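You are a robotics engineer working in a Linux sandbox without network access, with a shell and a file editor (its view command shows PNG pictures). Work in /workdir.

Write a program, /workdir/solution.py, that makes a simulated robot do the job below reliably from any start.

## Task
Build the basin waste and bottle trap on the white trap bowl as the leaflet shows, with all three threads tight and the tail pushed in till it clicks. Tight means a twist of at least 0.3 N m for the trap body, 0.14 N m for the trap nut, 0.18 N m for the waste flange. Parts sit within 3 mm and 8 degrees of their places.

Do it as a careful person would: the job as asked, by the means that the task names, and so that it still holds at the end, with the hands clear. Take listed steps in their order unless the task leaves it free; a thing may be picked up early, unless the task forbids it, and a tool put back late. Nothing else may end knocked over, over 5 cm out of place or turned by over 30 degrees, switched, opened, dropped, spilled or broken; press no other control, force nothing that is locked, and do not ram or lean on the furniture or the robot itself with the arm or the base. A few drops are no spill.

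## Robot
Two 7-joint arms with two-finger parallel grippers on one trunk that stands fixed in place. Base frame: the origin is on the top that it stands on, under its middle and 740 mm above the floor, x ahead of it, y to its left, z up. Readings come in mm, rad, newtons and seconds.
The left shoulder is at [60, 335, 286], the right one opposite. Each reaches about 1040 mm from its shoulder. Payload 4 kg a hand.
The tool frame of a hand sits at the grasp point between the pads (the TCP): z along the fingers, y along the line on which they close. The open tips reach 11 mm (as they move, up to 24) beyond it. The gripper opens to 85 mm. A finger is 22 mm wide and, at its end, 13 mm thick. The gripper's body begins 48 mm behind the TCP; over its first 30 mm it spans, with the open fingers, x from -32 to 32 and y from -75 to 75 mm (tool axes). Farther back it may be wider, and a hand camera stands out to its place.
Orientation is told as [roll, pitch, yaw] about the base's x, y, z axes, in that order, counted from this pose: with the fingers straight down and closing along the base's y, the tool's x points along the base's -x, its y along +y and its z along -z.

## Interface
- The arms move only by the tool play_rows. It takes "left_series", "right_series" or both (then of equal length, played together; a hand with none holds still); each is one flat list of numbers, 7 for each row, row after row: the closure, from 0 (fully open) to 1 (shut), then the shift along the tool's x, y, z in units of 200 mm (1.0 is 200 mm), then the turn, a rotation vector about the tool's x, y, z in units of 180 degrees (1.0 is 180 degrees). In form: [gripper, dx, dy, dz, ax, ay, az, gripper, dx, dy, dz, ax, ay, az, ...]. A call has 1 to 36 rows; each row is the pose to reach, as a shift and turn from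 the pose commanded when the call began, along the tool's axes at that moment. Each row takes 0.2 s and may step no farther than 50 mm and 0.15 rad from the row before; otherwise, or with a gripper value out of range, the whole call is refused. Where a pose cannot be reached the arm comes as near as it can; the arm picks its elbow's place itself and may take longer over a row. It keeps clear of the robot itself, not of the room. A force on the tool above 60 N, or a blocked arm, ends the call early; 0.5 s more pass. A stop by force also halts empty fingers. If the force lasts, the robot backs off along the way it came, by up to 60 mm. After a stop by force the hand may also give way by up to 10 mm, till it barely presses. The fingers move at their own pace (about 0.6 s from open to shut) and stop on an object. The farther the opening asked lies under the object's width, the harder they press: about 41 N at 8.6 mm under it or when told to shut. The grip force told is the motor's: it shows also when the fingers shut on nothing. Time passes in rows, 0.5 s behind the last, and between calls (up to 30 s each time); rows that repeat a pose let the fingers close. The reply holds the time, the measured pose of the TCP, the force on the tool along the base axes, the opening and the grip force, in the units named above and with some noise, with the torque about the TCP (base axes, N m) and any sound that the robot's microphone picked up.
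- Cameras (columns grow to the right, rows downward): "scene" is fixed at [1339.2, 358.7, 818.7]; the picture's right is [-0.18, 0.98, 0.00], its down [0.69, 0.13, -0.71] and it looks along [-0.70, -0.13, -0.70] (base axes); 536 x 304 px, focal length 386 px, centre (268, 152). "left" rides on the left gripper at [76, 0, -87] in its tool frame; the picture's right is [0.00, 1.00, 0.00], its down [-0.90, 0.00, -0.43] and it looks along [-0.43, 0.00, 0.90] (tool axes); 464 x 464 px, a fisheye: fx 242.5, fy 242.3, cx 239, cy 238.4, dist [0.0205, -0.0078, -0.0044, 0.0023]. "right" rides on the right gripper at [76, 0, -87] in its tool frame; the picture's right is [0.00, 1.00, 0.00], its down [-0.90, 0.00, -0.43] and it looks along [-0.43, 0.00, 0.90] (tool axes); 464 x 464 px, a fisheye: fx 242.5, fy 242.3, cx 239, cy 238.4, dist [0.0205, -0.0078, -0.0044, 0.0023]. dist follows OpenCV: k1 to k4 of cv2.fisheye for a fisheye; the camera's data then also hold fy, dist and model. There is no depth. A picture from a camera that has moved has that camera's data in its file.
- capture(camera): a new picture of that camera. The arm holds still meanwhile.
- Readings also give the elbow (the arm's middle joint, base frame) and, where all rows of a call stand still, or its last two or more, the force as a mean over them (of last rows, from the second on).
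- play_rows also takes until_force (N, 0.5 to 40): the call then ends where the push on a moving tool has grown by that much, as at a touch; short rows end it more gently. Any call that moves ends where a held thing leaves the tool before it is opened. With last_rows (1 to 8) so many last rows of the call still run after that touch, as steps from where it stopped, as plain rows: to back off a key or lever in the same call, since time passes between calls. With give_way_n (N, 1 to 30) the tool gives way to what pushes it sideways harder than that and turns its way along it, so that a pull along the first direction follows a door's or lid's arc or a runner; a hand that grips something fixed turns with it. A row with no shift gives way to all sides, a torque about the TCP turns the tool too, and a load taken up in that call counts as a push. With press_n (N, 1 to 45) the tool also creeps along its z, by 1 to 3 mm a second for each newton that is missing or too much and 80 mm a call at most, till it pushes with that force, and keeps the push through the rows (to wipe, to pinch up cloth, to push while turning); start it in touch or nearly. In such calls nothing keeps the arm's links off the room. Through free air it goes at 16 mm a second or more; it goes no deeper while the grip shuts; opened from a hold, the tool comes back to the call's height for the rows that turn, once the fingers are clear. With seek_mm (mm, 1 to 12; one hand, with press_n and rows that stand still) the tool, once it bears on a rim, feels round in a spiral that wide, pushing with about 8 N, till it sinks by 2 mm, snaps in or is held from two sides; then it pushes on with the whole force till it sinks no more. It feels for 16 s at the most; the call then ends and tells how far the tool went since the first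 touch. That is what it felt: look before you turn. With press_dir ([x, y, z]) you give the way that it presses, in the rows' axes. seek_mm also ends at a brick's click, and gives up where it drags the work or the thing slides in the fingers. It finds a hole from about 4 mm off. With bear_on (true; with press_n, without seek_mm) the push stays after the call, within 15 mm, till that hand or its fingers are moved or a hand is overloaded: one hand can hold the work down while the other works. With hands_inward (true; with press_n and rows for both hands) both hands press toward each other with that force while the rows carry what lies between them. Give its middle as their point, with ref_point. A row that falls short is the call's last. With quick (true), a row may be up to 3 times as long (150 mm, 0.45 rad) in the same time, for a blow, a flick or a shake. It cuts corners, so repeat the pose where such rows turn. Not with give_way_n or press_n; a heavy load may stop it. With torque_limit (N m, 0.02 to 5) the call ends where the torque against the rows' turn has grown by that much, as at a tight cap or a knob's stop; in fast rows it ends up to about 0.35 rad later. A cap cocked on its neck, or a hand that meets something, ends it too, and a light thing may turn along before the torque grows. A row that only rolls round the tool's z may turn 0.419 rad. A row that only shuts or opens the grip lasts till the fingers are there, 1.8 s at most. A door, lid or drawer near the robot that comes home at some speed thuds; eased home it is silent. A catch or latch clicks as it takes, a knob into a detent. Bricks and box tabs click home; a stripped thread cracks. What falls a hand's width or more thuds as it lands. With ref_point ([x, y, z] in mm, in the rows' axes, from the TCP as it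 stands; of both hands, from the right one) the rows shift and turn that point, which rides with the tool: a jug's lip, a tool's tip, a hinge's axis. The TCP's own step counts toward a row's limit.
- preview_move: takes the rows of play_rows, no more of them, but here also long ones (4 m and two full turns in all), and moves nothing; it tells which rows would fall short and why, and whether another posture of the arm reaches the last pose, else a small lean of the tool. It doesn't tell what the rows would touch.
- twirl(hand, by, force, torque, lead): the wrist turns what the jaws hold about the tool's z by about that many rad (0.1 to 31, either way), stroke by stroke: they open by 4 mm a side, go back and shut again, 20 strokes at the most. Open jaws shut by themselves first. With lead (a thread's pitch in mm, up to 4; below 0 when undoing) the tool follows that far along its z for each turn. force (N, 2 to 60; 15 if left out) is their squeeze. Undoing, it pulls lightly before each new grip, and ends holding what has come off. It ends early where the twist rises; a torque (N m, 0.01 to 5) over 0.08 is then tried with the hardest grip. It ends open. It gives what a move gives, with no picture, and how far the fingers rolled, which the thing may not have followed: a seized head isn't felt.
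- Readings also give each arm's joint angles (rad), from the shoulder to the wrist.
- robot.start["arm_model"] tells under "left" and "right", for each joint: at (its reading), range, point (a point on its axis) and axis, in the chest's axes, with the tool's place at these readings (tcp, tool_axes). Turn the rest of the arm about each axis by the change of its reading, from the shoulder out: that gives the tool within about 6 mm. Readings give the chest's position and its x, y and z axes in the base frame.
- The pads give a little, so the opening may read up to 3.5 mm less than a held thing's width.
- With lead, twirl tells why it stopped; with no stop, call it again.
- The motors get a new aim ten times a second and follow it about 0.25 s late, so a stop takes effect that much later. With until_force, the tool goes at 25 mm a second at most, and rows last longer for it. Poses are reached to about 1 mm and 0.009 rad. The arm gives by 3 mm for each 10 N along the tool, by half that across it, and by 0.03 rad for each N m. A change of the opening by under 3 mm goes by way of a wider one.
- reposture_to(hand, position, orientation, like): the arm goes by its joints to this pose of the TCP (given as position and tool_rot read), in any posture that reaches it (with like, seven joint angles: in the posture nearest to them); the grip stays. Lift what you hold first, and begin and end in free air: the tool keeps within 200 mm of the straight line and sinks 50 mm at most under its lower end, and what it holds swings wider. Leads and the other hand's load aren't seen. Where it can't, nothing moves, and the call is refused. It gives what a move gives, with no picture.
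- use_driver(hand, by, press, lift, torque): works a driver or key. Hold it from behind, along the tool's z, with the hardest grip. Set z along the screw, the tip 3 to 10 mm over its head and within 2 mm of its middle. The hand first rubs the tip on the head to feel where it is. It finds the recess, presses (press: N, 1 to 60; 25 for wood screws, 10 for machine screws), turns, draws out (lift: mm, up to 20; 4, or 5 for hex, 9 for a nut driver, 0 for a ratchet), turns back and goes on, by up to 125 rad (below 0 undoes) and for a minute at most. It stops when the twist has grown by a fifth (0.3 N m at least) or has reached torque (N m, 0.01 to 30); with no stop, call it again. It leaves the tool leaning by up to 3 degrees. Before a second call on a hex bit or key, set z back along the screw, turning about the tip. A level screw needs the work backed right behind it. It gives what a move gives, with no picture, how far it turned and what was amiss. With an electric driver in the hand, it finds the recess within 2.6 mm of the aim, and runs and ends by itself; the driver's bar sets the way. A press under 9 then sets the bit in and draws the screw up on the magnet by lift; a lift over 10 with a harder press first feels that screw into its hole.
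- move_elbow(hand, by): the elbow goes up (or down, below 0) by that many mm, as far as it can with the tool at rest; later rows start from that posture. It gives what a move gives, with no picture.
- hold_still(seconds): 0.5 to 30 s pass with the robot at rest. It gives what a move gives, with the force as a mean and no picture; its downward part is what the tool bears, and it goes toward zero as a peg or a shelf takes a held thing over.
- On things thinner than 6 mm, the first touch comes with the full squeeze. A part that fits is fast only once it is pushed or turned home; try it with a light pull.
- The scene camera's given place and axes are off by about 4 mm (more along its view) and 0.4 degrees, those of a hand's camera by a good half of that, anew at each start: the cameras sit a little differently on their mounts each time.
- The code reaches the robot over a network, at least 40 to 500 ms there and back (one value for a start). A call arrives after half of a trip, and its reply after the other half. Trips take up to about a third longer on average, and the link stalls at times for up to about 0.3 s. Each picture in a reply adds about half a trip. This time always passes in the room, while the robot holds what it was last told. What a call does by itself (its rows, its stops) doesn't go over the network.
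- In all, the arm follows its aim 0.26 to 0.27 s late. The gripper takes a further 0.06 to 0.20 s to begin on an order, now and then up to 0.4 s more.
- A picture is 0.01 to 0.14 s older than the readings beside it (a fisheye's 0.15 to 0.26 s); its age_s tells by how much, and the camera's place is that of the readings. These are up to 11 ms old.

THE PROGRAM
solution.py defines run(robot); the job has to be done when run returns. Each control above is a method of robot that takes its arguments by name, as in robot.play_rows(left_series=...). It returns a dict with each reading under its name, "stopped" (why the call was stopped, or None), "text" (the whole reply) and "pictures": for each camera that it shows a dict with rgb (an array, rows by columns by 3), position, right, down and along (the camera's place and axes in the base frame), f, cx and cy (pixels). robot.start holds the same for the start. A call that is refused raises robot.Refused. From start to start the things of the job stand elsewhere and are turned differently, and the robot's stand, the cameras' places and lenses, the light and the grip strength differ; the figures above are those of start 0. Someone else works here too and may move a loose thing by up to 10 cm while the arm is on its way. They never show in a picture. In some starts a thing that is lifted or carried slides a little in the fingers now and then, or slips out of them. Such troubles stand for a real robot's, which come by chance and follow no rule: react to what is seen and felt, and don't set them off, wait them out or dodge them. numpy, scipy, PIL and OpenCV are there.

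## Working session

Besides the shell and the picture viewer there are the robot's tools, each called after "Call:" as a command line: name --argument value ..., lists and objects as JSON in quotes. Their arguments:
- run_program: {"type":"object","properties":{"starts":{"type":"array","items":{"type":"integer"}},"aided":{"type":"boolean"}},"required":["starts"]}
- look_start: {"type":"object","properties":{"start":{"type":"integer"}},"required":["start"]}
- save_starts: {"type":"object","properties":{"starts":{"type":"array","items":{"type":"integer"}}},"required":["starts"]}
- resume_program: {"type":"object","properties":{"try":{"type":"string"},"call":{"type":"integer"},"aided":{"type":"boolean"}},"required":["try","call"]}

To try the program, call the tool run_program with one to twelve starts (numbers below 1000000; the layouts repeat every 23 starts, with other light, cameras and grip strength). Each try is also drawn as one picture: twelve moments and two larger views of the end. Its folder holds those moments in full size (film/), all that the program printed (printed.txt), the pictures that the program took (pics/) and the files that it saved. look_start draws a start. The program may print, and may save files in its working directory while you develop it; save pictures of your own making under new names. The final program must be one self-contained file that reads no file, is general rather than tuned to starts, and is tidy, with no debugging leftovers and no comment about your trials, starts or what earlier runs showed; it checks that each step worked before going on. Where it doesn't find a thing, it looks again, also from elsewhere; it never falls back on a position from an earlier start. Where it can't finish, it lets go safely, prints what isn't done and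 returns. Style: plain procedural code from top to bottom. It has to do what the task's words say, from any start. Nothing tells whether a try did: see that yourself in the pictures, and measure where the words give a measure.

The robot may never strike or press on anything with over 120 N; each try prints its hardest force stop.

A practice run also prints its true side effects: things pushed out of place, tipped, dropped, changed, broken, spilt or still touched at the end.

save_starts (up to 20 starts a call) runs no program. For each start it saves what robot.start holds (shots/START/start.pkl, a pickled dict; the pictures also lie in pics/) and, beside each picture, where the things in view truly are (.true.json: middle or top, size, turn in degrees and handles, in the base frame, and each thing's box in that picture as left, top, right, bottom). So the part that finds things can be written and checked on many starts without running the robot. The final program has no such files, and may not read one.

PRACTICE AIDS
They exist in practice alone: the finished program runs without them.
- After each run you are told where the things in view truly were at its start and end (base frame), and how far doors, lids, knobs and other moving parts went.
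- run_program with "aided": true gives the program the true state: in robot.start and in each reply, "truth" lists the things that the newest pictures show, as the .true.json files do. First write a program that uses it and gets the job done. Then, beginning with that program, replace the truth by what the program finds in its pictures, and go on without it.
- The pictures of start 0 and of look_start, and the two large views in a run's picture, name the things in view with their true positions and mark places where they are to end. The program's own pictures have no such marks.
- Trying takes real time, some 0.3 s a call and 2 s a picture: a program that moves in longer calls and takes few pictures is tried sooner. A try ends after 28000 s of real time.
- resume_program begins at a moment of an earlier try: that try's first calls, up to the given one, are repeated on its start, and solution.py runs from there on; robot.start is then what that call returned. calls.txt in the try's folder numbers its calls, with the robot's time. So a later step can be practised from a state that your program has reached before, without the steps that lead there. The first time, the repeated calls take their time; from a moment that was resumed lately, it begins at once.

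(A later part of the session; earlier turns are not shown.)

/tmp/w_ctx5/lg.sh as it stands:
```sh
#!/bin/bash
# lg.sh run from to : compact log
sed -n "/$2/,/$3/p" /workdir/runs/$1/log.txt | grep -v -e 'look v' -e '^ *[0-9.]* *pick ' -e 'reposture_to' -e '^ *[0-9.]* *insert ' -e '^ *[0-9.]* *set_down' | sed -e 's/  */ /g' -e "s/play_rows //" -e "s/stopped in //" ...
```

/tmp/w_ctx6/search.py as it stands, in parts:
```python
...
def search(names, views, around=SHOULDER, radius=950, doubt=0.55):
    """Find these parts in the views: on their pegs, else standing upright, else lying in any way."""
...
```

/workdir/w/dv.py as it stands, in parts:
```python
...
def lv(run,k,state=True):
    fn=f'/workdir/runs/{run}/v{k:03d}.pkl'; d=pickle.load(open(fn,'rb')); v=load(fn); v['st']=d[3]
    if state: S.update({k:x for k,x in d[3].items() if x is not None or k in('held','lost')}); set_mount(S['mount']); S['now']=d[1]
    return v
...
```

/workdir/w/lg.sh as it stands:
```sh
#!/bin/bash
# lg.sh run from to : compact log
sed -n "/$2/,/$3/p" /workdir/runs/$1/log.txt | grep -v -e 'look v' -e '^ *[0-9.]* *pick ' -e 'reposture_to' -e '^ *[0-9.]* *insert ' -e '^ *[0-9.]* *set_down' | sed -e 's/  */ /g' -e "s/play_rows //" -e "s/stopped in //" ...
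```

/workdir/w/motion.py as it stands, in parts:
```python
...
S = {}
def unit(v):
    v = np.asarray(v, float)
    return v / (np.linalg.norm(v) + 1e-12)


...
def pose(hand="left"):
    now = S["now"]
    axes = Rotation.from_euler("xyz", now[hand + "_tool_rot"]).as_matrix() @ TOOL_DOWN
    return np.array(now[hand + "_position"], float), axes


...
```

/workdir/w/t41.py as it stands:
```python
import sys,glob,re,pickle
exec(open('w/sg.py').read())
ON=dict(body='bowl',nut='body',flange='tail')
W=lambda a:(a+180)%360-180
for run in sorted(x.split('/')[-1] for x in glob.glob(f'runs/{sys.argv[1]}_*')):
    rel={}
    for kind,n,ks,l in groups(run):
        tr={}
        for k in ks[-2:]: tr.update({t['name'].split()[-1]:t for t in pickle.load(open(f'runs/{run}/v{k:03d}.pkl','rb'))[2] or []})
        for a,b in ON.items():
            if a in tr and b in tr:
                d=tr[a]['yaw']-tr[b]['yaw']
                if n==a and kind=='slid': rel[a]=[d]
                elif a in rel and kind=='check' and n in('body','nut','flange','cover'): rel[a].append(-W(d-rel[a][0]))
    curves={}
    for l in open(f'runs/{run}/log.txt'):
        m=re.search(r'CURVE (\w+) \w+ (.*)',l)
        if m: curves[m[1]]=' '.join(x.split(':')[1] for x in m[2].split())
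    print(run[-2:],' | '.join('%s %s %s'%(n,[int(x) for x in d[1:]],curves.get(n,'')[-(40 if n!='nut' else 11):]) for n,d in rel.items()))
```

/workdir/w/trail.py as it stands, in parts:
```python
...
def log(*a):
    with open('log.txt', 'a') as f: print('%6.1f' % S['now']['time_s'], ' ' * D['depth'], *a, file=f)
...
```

Call:
run_program --starts '[93,94,97,102,103,105,107,108,109,110,112,113]' --aided true

```text
start 93: the program ran to its end; ended at 1155 s after 544 calls; force stops 0; side effects: none; picture: runs/024_start93/film.png
truly, at the start (base frame, mm): trap bowl middle [870.0, 527.0, 30.0], turned 61.0 degrees; bowl seal middle [520.0, 216.0, 26.0], turned 45.0 degrees; dip tube middle [408.0, 316.0, 69.0], turned 45.0 degrees; compression washer middle [486.0, 165.0, 12.0], turned -30.0 degrees; basin gasket middle [639.0, 335.0, 27.0], turned 45.0 degrees; hair basket middle [736.0, 588.0, 21.0], turned -18.0 degrees; waste cover middle [463.0, 280.0, 27.0], turned 52.0 degrees; trap body middle [644.0, 541.0, 45.0], turned -57.0 degrees; trap nut middle [645.0, 212.0, 11.0], turned -37.0 degrees; waste tail middle [576.0, 484.0, 64.0], turned 45.0 degrees; waste flange middle [477.0, 392.0, 23.0], turned 173.0 degrees; trap leaflet middle [474.0, 625.0, 133.0], turned 42.0 degrees; trap kit board middle [550.0, 356.0, 16.0], turned 45.0 degrees
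truly, at the end (base frame, mm): trap bowl middle [408.0, 31.0, 30.0], turned 4.0 degrees; bowl seal middle [409.0, 31.0, 48.0], turned 109.0 degrees; basin gasket middle [408.0, 31.0, 177.0], turned -41.0 degrees; waste cover middle [409.0, 31.0, 206.0], turned -33.0 degrees; trap body middle [418.0, 26.0, 89.0], turned -26.0 degrees; trap nut middle [408.0, 31.0, 128.0], turned -33.0 degrees; waste tail middle [408.0, 31.0, 138.0], turned -40.0 degrees; waste flange middle [408.0, 31.0, 177.0], turned 168.0 degrees; clip pack middle [281.0, 16.0, 9.0], turned 49.0 degrees; olive pack middle [203.0, 94.0, 9.0], turned 49.0 degrees; trap kit board middle [550.0, 356.0, 16.0], turned 45.0 degrees; trap leaflet middle [474.0, 625.0, 133.0], turned 42.0 degrees
The trap is built.

start 94: the simulator could not run this start; take another

start 97: the program ran to its end; ended at 1121 s after 547 calls; force stops 0; side effects: none; picture: runs/024_start97/film.png
truly, at the start (base frame, mm): trap bowl middle [774.0, 480.0, 30.0], turned 151.0 degrees; bowl seal middle [520.0, 216.0, 26.0], turned 45.0 degrees; dip tube middle [408.0, 316.0, 69.0], turned 45.0 degrees; compression washer middle [493.0, 462.0, 19.0], turned 22.0 degrees; basin gasket middle [639.0, 335.0, 27.0], turned 45.0 degrees; hair basket middle [741.0, 304.0, 21.0], turned -67.0 degrees; waste cover middle [438.0, 395.0, 27.0], turned 47.0 degrees; trap body middle [470.0, 154.0, 39.0], turned 118.0 degrees; trap nut middle [345.0, 293.0, 18.0], turned -145.0 degrees; waste tail middle [576.0, 484.0, 64.0], turned 45.0 degrees; waste flange middle [489.0, 296.0, 23.0], turned 15.0 degrees; trap leaflet middle [421.0, 609.0, 133.0], turned 42.0 degrees; trap kit board middle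 [550.0, 356.0, 16.0], turned 45.0 degrees
truly, at the end (base frame, mm): trap bowl middle [409.0, 31.0, 30.0], turned 88.0 degrees; bowl seal middle [409.0, 31.0, 48.0], turned -26.0 degrees; basin gasket middle [408.0, 31.0, 177.0], turned -40.0 degrees; waste cover middle [409.0, 31.0, 206.0], turned -38.0 degrees; trap body middle [404.0, 41.0, 89.0], turned 113.0 degrees; trap nut middle [409.0, 31.0, 128.0], turned 36.0 degrees; waste tail middle [409.0, 31.0, 138.0], turned -40.0 degrees; waste flange middle [409.0, 31.0, 177.0], turned 8.0 degrees; clip pack middle [281.0, 16.0, 9.0], turned 49.0 degrees; olive pack middle [203.0, 94.0, 9.0], turned 49.0 degrees; trap kit board middle [550.0, 356.0, 16.0], turned 45.0 degrees; trap leaflet middle [421.0, 609.0, 133.0], turned 42.0 degrees
The trap is built.

start 102: the program ran to its end; ended at 1102 s after 521 calls; force stops 0; side effects: none; picture: runs/024_start102/film.png
truly, at the start (base frame, mm): trap bowl middle [706.0, 272.0, 30.0], turned -155.0 degrees; bowl seal middle [520.0, 216.0, 26.0], turned 45.0 degrees; dip tube middle [408.0, 316.0, 69.0], turned 45.0 degrees; compression washer middle [701.0, 483.0, 5.0], turned -127.0 degrees; basin gasket middle [639.0, 335.0, 27.0], turned 45.0 degrees; hair basket middle [685.0, 564.0, 21.0], turned 15.0 degrees; waste cover middle [336.0, 269.0, 13.0], turned 93.0 degrees; trap body middle [518.0, 404.0, 53.0], turned 167.0 degrees; trap nut middle [349.0, 375.0, 11.0], turned -104.0 degrees; waste tail middle [576.0, 484.0, 64.0], turned 45.0 degrees; waste flange middle [743.0, 407.0, 18.0], turned -40.0 degrees; trap leaflet middle [485.0, 634.0, 133.0], turned 44.0 degrees; trap kit board middle [550.0, 356.0, 16.0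], turned 45.0 degrees
truly, at the end (base frame, mm): trap bowl middle [410.0, 31.0, 30.0], turned -151.0 degrees; bowl seal middle [411.0, 32.0, 48.0], turned 96.0 degrees; basin gasket middle [410.0, 32.0, 177.0], turned -40.0 degrees; hair basket middle [410.0, 31.0, 187.0], turned -70.0 degrees; waste cover middle [410.0, 32.0, 206.0], turned 8.0 degrees; trap body middle [400.0, 34.0, 89.0], turned 164.0 degrees; trap nut middle [410.0, 31.0, 128.0], turned -130.0 degrees; waste tail middle [410.0, 31.0, 138.0], turned -40.0 degrees; waste flange middle [410.0, 31.0, 177.0], turned 8.0 degrees; clip pack middle [281.0, 16.0, 9.0], turned 49.0 degrees; olive pack middle [203.0, 94.0, 9.0], turned 49.0 degrees; trap kit board middle [550.0, 356.0, 16.0], turned 45.0 degrees; trap leaflet middle [485.0, 634.0, 133.0], turned 44.0 degrees
The trap is built.

start 103: the program ran to its end; ended at 1251 s after 604 calls; force stops 0; side effects: none; picture: runs/024_start103/film.png
truly, at the start (base frame, mm): trap bowl middle [821.0, 517.0, 30.0], turned -154.0 degrees; bowl seal middle [514.0, 207.0, 26.0], turned 44.0 degrees; dip tube middle [403.0, 309.0, 69.0], turned 44.0 degrees; compression washer middle [460.0, 136.0, 5.0], turned -116.0 degrees; basin gasket middle [634.0, 324.0, 27.0], turned 44.0 degrees; hair basket middle [782.0, 388.0, 21.0], turned -159.0 degrees; waste cover middle [638.0, 581.0, 13.0], turned -94.0 degrees; trap body middle [474.0, 378.0, 53.0], turned 44.0 degrees; trap nut middle [707.0, 441.0, 19.0], turned -4.0 degrees; waste tail middle [574.0, 475.0, 64.0], turned 44.0 degrees; waste flange middle [542.0, 290.0, 24.0], turned -125.0 degrees; trap leaflet middle [501.0, 711.0, 133.0], turned 49.0 degrees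; trap kit board middle [545.0, 346.0, 16.0], turned 44.0 degrees
truly, at the end (base frame, mm): trap bowl middle [397.0, 20.0, 30.0], turned 153.0 degrees; bowl seal middle [397.0, 20.0, 48.0], turned 93.0 degrees; basin gasket middle [397.0, 20.0, 177.0], turned -40.0 degrees; hair basket middle [398.0, 20.0, 187.0], turned -168.0 degrees; waste cover middle [398.0, 20.0, 206.0], turned 135.0 degrees; trap body middle [406.0, 27.0, 89.0], turned 39.0 degrees; trap nut middle [397.0, 20.0, 128.0], turned 125.0 degrees; waste tail middle [397.0, 20.0, 138.0], turned -41.0 degrees; waste flange middle [397.0, 20.0, 177.0], turned -14.0 degrees; clip pack middle [281.0, 16.0, 9.0], turned 49.0 degrees; olive pack middle [203.0, 94.0, 9.0], turned 49.0 degrees; trap kit board middle [545.0, 346.0, 16.0], turned 44.0 degrees
The trap is built.

start 105: the program ran to its end; ended at 1276 s after 572 calls; force stops 0; side effects: none; picture: runs/024_start105/film.png
truly, at the start (base frame, mm): trap bowl middle [804.0, 672.0, 30.0], turned -102.0 degrees; bowl seal middle [520.0, 216.0, 26.0], turned 45.0 degrees; dip tube middle [408.0, 316.0, 69.0], turned 45.0 degrees; compression washer middle [699.0, 457.0, 13.0], turned 69.0 degrees; basin gasket middle [639.0, 335.0, 27.0], turned 45.0 degrees; hair basket middle [493.0, 142.0, 21.0], turned -27.0 degrees; waste cover middle [769.0, 328.0, 13.0], turned -39.0 degrees; trap body middle [488.0, 408.0, 53.0], turned -132.0 degrees; trap nut middle [364.0, 247.0, 11.0], turned -112.0 degrees; waste tail middle [576.0, 484.0, 64.0], turned 45.0 degrees; waste flange middle [640.0, 219.0, 9.0], turned -76.0 degrees; trap leaflet middle [415.0, 603.0, 133.0], turned 43.0 degrees; trap kit board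 middle [550.0, 356.0, 16.0], turned 45.0 degrees
truly, at the end (base frame, mm): trap bowl middle [408.0, 30.0, 30.0], turned -172.0 degrees; bowl seal middle [408.0, 30.0, 48.0], turned 98.0 degrees; basin gasket middle [408.0, 30.0, 177.0], turned -40.0 degrees; waste cover middle [409.0, 30.0, 206.0], turned -124.0 degrees; trap body middle [400.0, 22.0, 89.0], turned -135.0 degrees; trap nut middle [408.0, 30.0, 128.0], turned -29.0 degrees; waste tail middle [408.0, 30.0, 138.0], turned -40.0 degrees; waste flange middle [408.0, 30.0, 177.0], turned 9.0 degrees; clip pack middle [281.0, 16.0, 9.0], turned 49.0 degrees; olive pack middle [203.0, 94.0, 9.0], turned 49.0 degrees; trap kit board middle [550.0, 356.0, 16.0], turned 45.0 degrees; trap leaflet middle [415.0, 603.0, 133.0], turned 43.0 degrees
The trap is built.

start 107: the program ran to its end; ended at 1533 s after 723 calls; force stops 0; side effects: none; picture: runs/024_start107/film.png
truly, at the start (base frame, mm): trap bowl middle [700.0, 583.0, 30.0], turned -5.0 degrees; bowl seal middle [517.0, 217.0, 26.0], turned 47.0 degrees; dip tube middle [401.0, 313.0, 69.0], turned 47.0 degrees; compression washer middle [644.0, 244.0, 5.0], turned 157.0 degrees; basin gasket middle [631.0, 340.0, 27.0], turned 47.0 degrees; hair basket middle [693.0, 282.0, 21.0], turned -4.0 degrees; waste cover middle [541.0, 142.0, 13.0], turned -148.0 degrees; trap body middle [754.0, 462.0, 26.0], turned -40.0 degrees; trap nut middle [457.0, 379.0, 25.0], turned -113.0 degrees; waste tail middle [563.0, 488.0, 64.0], turned 47.0 degrees; waste flange middle [785.0, 532.0, 9.0], turned 62.0 degrees; trap leaflet middle [501.0, 726.0, 133.0], turned 49.0 degrees; trap kit board middle [541.0,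 358.0, 16.0], turned 47.0 degrees
truly, at the end (base frame, mm): trap bowl middle [410.0, 27.0, 30.0], turned -12.0 degrees; bowl seal middle [410.0, 27.0, 48.0], turned 87.0 degrees; basin gasket middle [410.0, 27.0, 177.0], turned -37.0 degrees; waste cover middle [410.0, 28.0, 206.0], turned -143.0 degrees; trap body middle [420.0, 32.0, 89.0], turned 24.0 degrees; trap nut middle [410.0, 27.0, 128.0], turned -108.0 degrees; waste tail middle [410.0, 27.0, 138.0], turned -38.0 degrees; waste flange middle [410.0, 27.0, 177.0], turned 111.0 degrees; clip pack middle [281.0, 16.0, 9.0], turned 49.0 degrees; olive pack middle [203.0, 94.0, 9.0], turned 49.0 degrees; trap kit board middle [541.0, 358.0, 16.0], turned 47.0 degrees
The trap is built.

start 108: the program ran to its end; ended at 1459 s after 649 calls; force stops 0; side effects: none; picture: runs/024_start108/film.png
truly, at the start (base frame, mm): trap bowl middle [821.0, 598.0, 30.0], turned 54.0 degrees; bowl seal middle [555.0, 251.0, 26.0], turned 45.0 degrees; dip tube middle [444.0, 351.0, 69.0], turned 45.0 degrees; compression washer middle [729.0, 609.0, 5.0], turned -37.0 degrees; basin gasket middle [674.0, 370.0, 27.0], turned 45.0 degrees; hair basket middle [451.0, 250.0, 21.0], turned 135.0 degrees; waste cover middle [594.0, 194.0, 13.0], turned 45.0 degrees; trap body middle [536.0, 456.0, 53.0], turned -137.0 degrees; trap nut middle [496.0, 211.0, 18.0], turned -49.0 degrees; waste tail middle [612.0, 520.0, 64.0], turned 45.0 degrees; waste flange middle [369.0, 401.0, 9.0], turned -50.0 degrees; trap leaflet middle [486.0, 712.0, 133.0], turned 48.0 degrees; trap kit board middle [585.0, 391.0, 16.0], turned 45.0 degrees
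truly, at the end (base frame, mm): trap bowl middle [357.0, -22.0, 30.0], turned -118.0 degrees; bowl seal middle [357.0, -22.0, 48.0], turned 140.0 degrees; basin gasket middle [356.0, -22.0, 177.0], turned -40.0 degrees; hair basket middle [357.0, -22.0, 187.0], turned 51.0 degrees; waste cover middle [357.0, -22.0, 206.0], turned -40.0 degrees; trap body middle [348.0, -28.0, 89.0], turned -142.0 degrees; trap nut middle [357.0, -22.0, 128.0], turned -22.0 degrees; waste tail middle [357.0, -22.0, 138.0], turned -40.0 degrees; waste flange middle [357.0, -22.0, 177.0], turned 24.0 degrees; clip pack middle [317.0, 51.0, 9.0], turned 49.0 degrees; olive pack middle [239.0, 129.0, 9.0], turned 49.0 degrees; trap kit board middle [585.0, 391.0, 16.0], turned 45.0 degrees
The trap is built.

start 109: the program ran to its end; ended at 1178 s after 561 calls; force stops 0; side effects: none; picture: runs/024_start109/film.png
truly, at the start (base frame, mm): trap bowl middle [726.0, 601.0, 30.0], turned -9.0 degrees; bowl seal middle [520.0, 216.0, 26.0], turned 45.0 degrees; dip tube middle [408.0, 316.0, 69.0], turned 45.0 degrees; compression washer middle [661.0, 516.0, 5.0], turned -96.0 degrees; basin gasket middle [639.0, 335.0, 27.0], turned 45.0 degrees; hair basket middle [830.0, 504.0, 21.0], turned 12.0 degrees; waste cover middle [684.0, 282.0, 13.0], turned 47.0 degrees; trap body middle [325.0, 156.0, 25.0], turned -76.0 degrees; trap nut middle [521.0, 388.0, 25.0], turned -110.0 degrees; waste tail middle [576.0, 484.0, 64.0], turned 45.0 degrees; waste flange middle [574.0, 284.0, 23.0], turned -31.0 degrees; trap leaflet middle [419.0, 607.0, 133.0], turned 37.0 degrees; trap kit board middle [550.0, 356.0, 16.0], turned 45.0 degrees
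truly, at the end (base frame, mm): trap bowl middle [409.0, 32.0, 30.0], turned -21.0 degrees; bowl seal middle [409.0, 32.0, 48.0], turned 109.0 degrees; basin gasket middle [409.0, 32.0, 177.0], turned -56.0 degrees; waste cover middle [408.0, 33.0, 206.0], turned -39.0 degrees; trap body middle [402.0, 24.0, 89.0], turned -131.0 degrees; trap nut middle [409.0, 32.0, 128.0], turned -106.0 degrees; waste tail middle [409.0, 32.0, 138.0], turned -40.0 degrees; waste flange middle [409.0, 32.0, 177.0], turned -37.0 degrees; clip pack middle [281.0, 16.0, 9.0], turned 49.0 degrees; olive pack middle [203.0, 94.0, 9.0], turned 49.0 degrees; trap kit board middle [550.0, 356.0, 16.0], turned 45.0 degrees; trap leaflet middle [419.0, 607.0, 133.0], turned 37.0 degrees
The trap is built.

start 110: the program ran to its end; ended at 241 s after 122 calls; force stops 0; side effects: none; picture: runs/024_start110/film.png
truly, at the start (base frame, mm): trap bowl middle [806.0, 550.0, 30.0], turned -46.0 degrees; bowl seal middle [525.0, 209.0, 26.0], turned 46.0 degrees; dip tube middle [412.0, 309.0, 69.0], turned 46.0 degrees; compression washer middle [558.0, 155.0, 5.0], turned -108.0 degrees; basin gasket middle [642.0, 329.0, 27.0], turned 46.0 degrees; hair basket middle [625.0, 202.0, 21.0], turned -115.0 degrees; waste cover middle [739.0, 446.0, 13.0], turned 128.0 degrees; trap body middle [697.0, 574.0, 39.0], turned -101.0 degrees; trap nut middle [758.0, 357.0, 18.0], turned -146.0 degrees; waste tail middle [579.0, 478.0, 64.0], turned 46.0 degrees; waste flange middle [320.0, 335.0, 9.0], turned 93.0 degrees; trap leaflet middle [486.0, 648.0, 133.0], turned 45.0 degrees; trap kit board middle [553.0, 350.0, 16.0], turned 46.0 degrees
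truly, at the end (base frame, mm): trap bowl middle [405.0, 106.0, 30.0], turned -101.0 degrees; bowl seal middle [524.0, 207.0, 26.0], turned 45.0 degrees; dip tube middle [412.0, 309.0, 69.0], turned 46.0 degrees; compression washer middle [558.0, 155.0, 5.0], turned -108.0 degrees; basin gasket middle [640.0, 328.0, 28.0], turned 47.0 degrees; hair basket middle [625.0, 202.0, 21.0], turned -115.0 degrees; waste cover middle [739.0, 446.0, 13.0], turned 128.0 degrees; trap body middle [697.0, 574.0, 39.0], turned -101.0 degrees; trap nut middle [758.0, 357.0, 18.0], turned -146.0 degrees; waste tail middle [579.0, 478.0, 64.0], turned 46.0 degrees; waste flange middle [320.0, 335.0, 9.0], turned 93.0 degrees; trap kit board middle [553.0, 350.0, 16.0], turned 46.0 degrees; trap leaflet middle [486.0, 648.0, 133.0], turned 45.0 degrees
Not done, still to be fitted: bowl, seal, tube, body, washer, nut, tail, gasket, flange, basket, cover

start 112: the program ran to its end; ended at 1247 s after 580 calls; force stops 0; side effects: none; picture: runs/024_start112/film.png
truly, at the start (base frame, mm): trap bowl middle [709.0, 539.0, 30.0], turned -1.0 degrees; bowl seal middle [520.0, 216.0, 26.0], turned 45.0 degrees; dip tube middle [408.0, 316.0, 69.0], turned 45.0 degrees; compression washer middle [360.0, 240.0, 5.0], turned -58.0 degrees; basin gasket middle [639.0, 335.0, 27.0], turned 45.0 degrees; hair basket middle [734.0, 299.0, 21.0], turned -19.0 degrees; waste cover middle [754.0, 622.0, 13.0], turned 146.0 degrees; trap body middle [503.0, 430.0, 53.0], turned 22.0 degrees; trap nut middle [583.0, 281.0, 25.0], turned -122.0 degrees; waste tail middle [576.0, 484.0, 64.0], turned 45.0 degrees; waste flange middle [722.0, 405.0, 23.0], turned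 -156.0 degrees; trap leaflet middle [482.0, 672.0, 133.0], turned 45.0 degrees; trap kit board middle [550.0, 356.0, 16.0], turned 45.0 degrees
truly, at the end (base frame, mm): trap bowl middle [412.0, 31.0, 30.0], turned -2.0 degrees; bowl seal middle [412.0, 31.0, 48.0], turned 92.0 degrees; basin gasket middle [412.0, 31.0, 177.0], turned -40.0 degrees; hair basket middle [412.0, 31.0, 187.0], turned -98.0 degrees; waste cover middle [412.0, 32.0, 206.0], turned 91.0 degrees; trap body middle [423.0, 33.0, 89.0], turned 12.0 degrees; trap nut middle [412.0, 31.0, 128.0], turned -119.0 degrees; waste tail middle [412.0, 31.0, 138.0], turned -40.0 degrees; waste flange middle [412.0, 31.0, 177.0], turned -162.0 degrees; clip pack middle [281.0, 16.0, 9.0], turned 49.0 degrees; olive pack middle [203.0, 94.0, 9.0], turned 49.0 degrees; trap kit board middle [550.0, 356.0, 16.0], turned 45.0 degrees; trap leaflet middle [482.0, 672.0, 133.0], turned 45.0 degrees
The trap is built.

start 113: the program ran to its end; ended at 1300 s after 586 calls; force stops 0; side effects: none; picture: runs/024_start113/film.png
truly, at the start (base frame, mm): trap bowl middle [826.0, 482.0, 30.0], turned 111.0 degrees; bowl seal middle [520.0, 216.0, 26.0], turned 45.0 degrees; dip tube middle [408.0, 316.0, 69.0], turned 45.0 degrees; compression washer middle [631.0, 249.0, 12.0], turned -66.0 degrees; basin gasket middle [639.0, 335.0, 27.0], turned 45.0 degrees; hair basket middle [776.0, 430.0, 16.0], turned 129.0 degrees; waste cover middle [658.0, 528.0, 13.0], turned 56.0 degrees; trap body middle [326.0, 302.0, 39.0], turned 147.0 degrees; trap nut middle [746.0, 305.0, 11.0], turned -148.0 degrees; waste tail middle [576.0, 484.0, 64.0], turned 45.0 degrees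; waste flange middle [549.0, 130.0, 9.0], turned -8.0 degrees; trap leaflet middle [444.0, 611.0, 133.0], turned 39.0 degrees; trap kit board middle [550.0, 356.0, 16.0], turned 45.0 degrees
truly, at the end (base frame, mm): trap bowl middle [411.0, 31.0, 30.0], turned 81.0 degrees; bowl seal middle [411.0, 31.0, 48.0], turned 92.0 degrees; basin gasket middle [411.0, 31.0, 177.0], turned -55.0 degrees; hair basket middle [411.0, 31.0, 187.0], turned 158.0 degrees; waste cover middle [412.0, 31.0, 206.0], turned -29.0 degrees; trap body middle [403.0, 39.0, 89.0], turned 134.0 degrees; trap nut middle [411.0, 31.0, 128.0], turned -144.0 degrees; waste tail middle [411.0, 31.0, 138.0], turned -40.0 degrees; waste flange middle [411.0, 31.0, 177.0], turned -14.0 degrees; clip pack middle [281.0, 16.0, 9.0], turned 49.0 degrees; olive pack middle [203.0, 94.0, 9.0], turned 49.0 degrees; trap kit board middle [550.0, 356.0, 16.0], turned 45.0 degrees; trap leaflet middle [444.0, 611.0, 133.0], turned 39.0 degrees
The trap is built.
```

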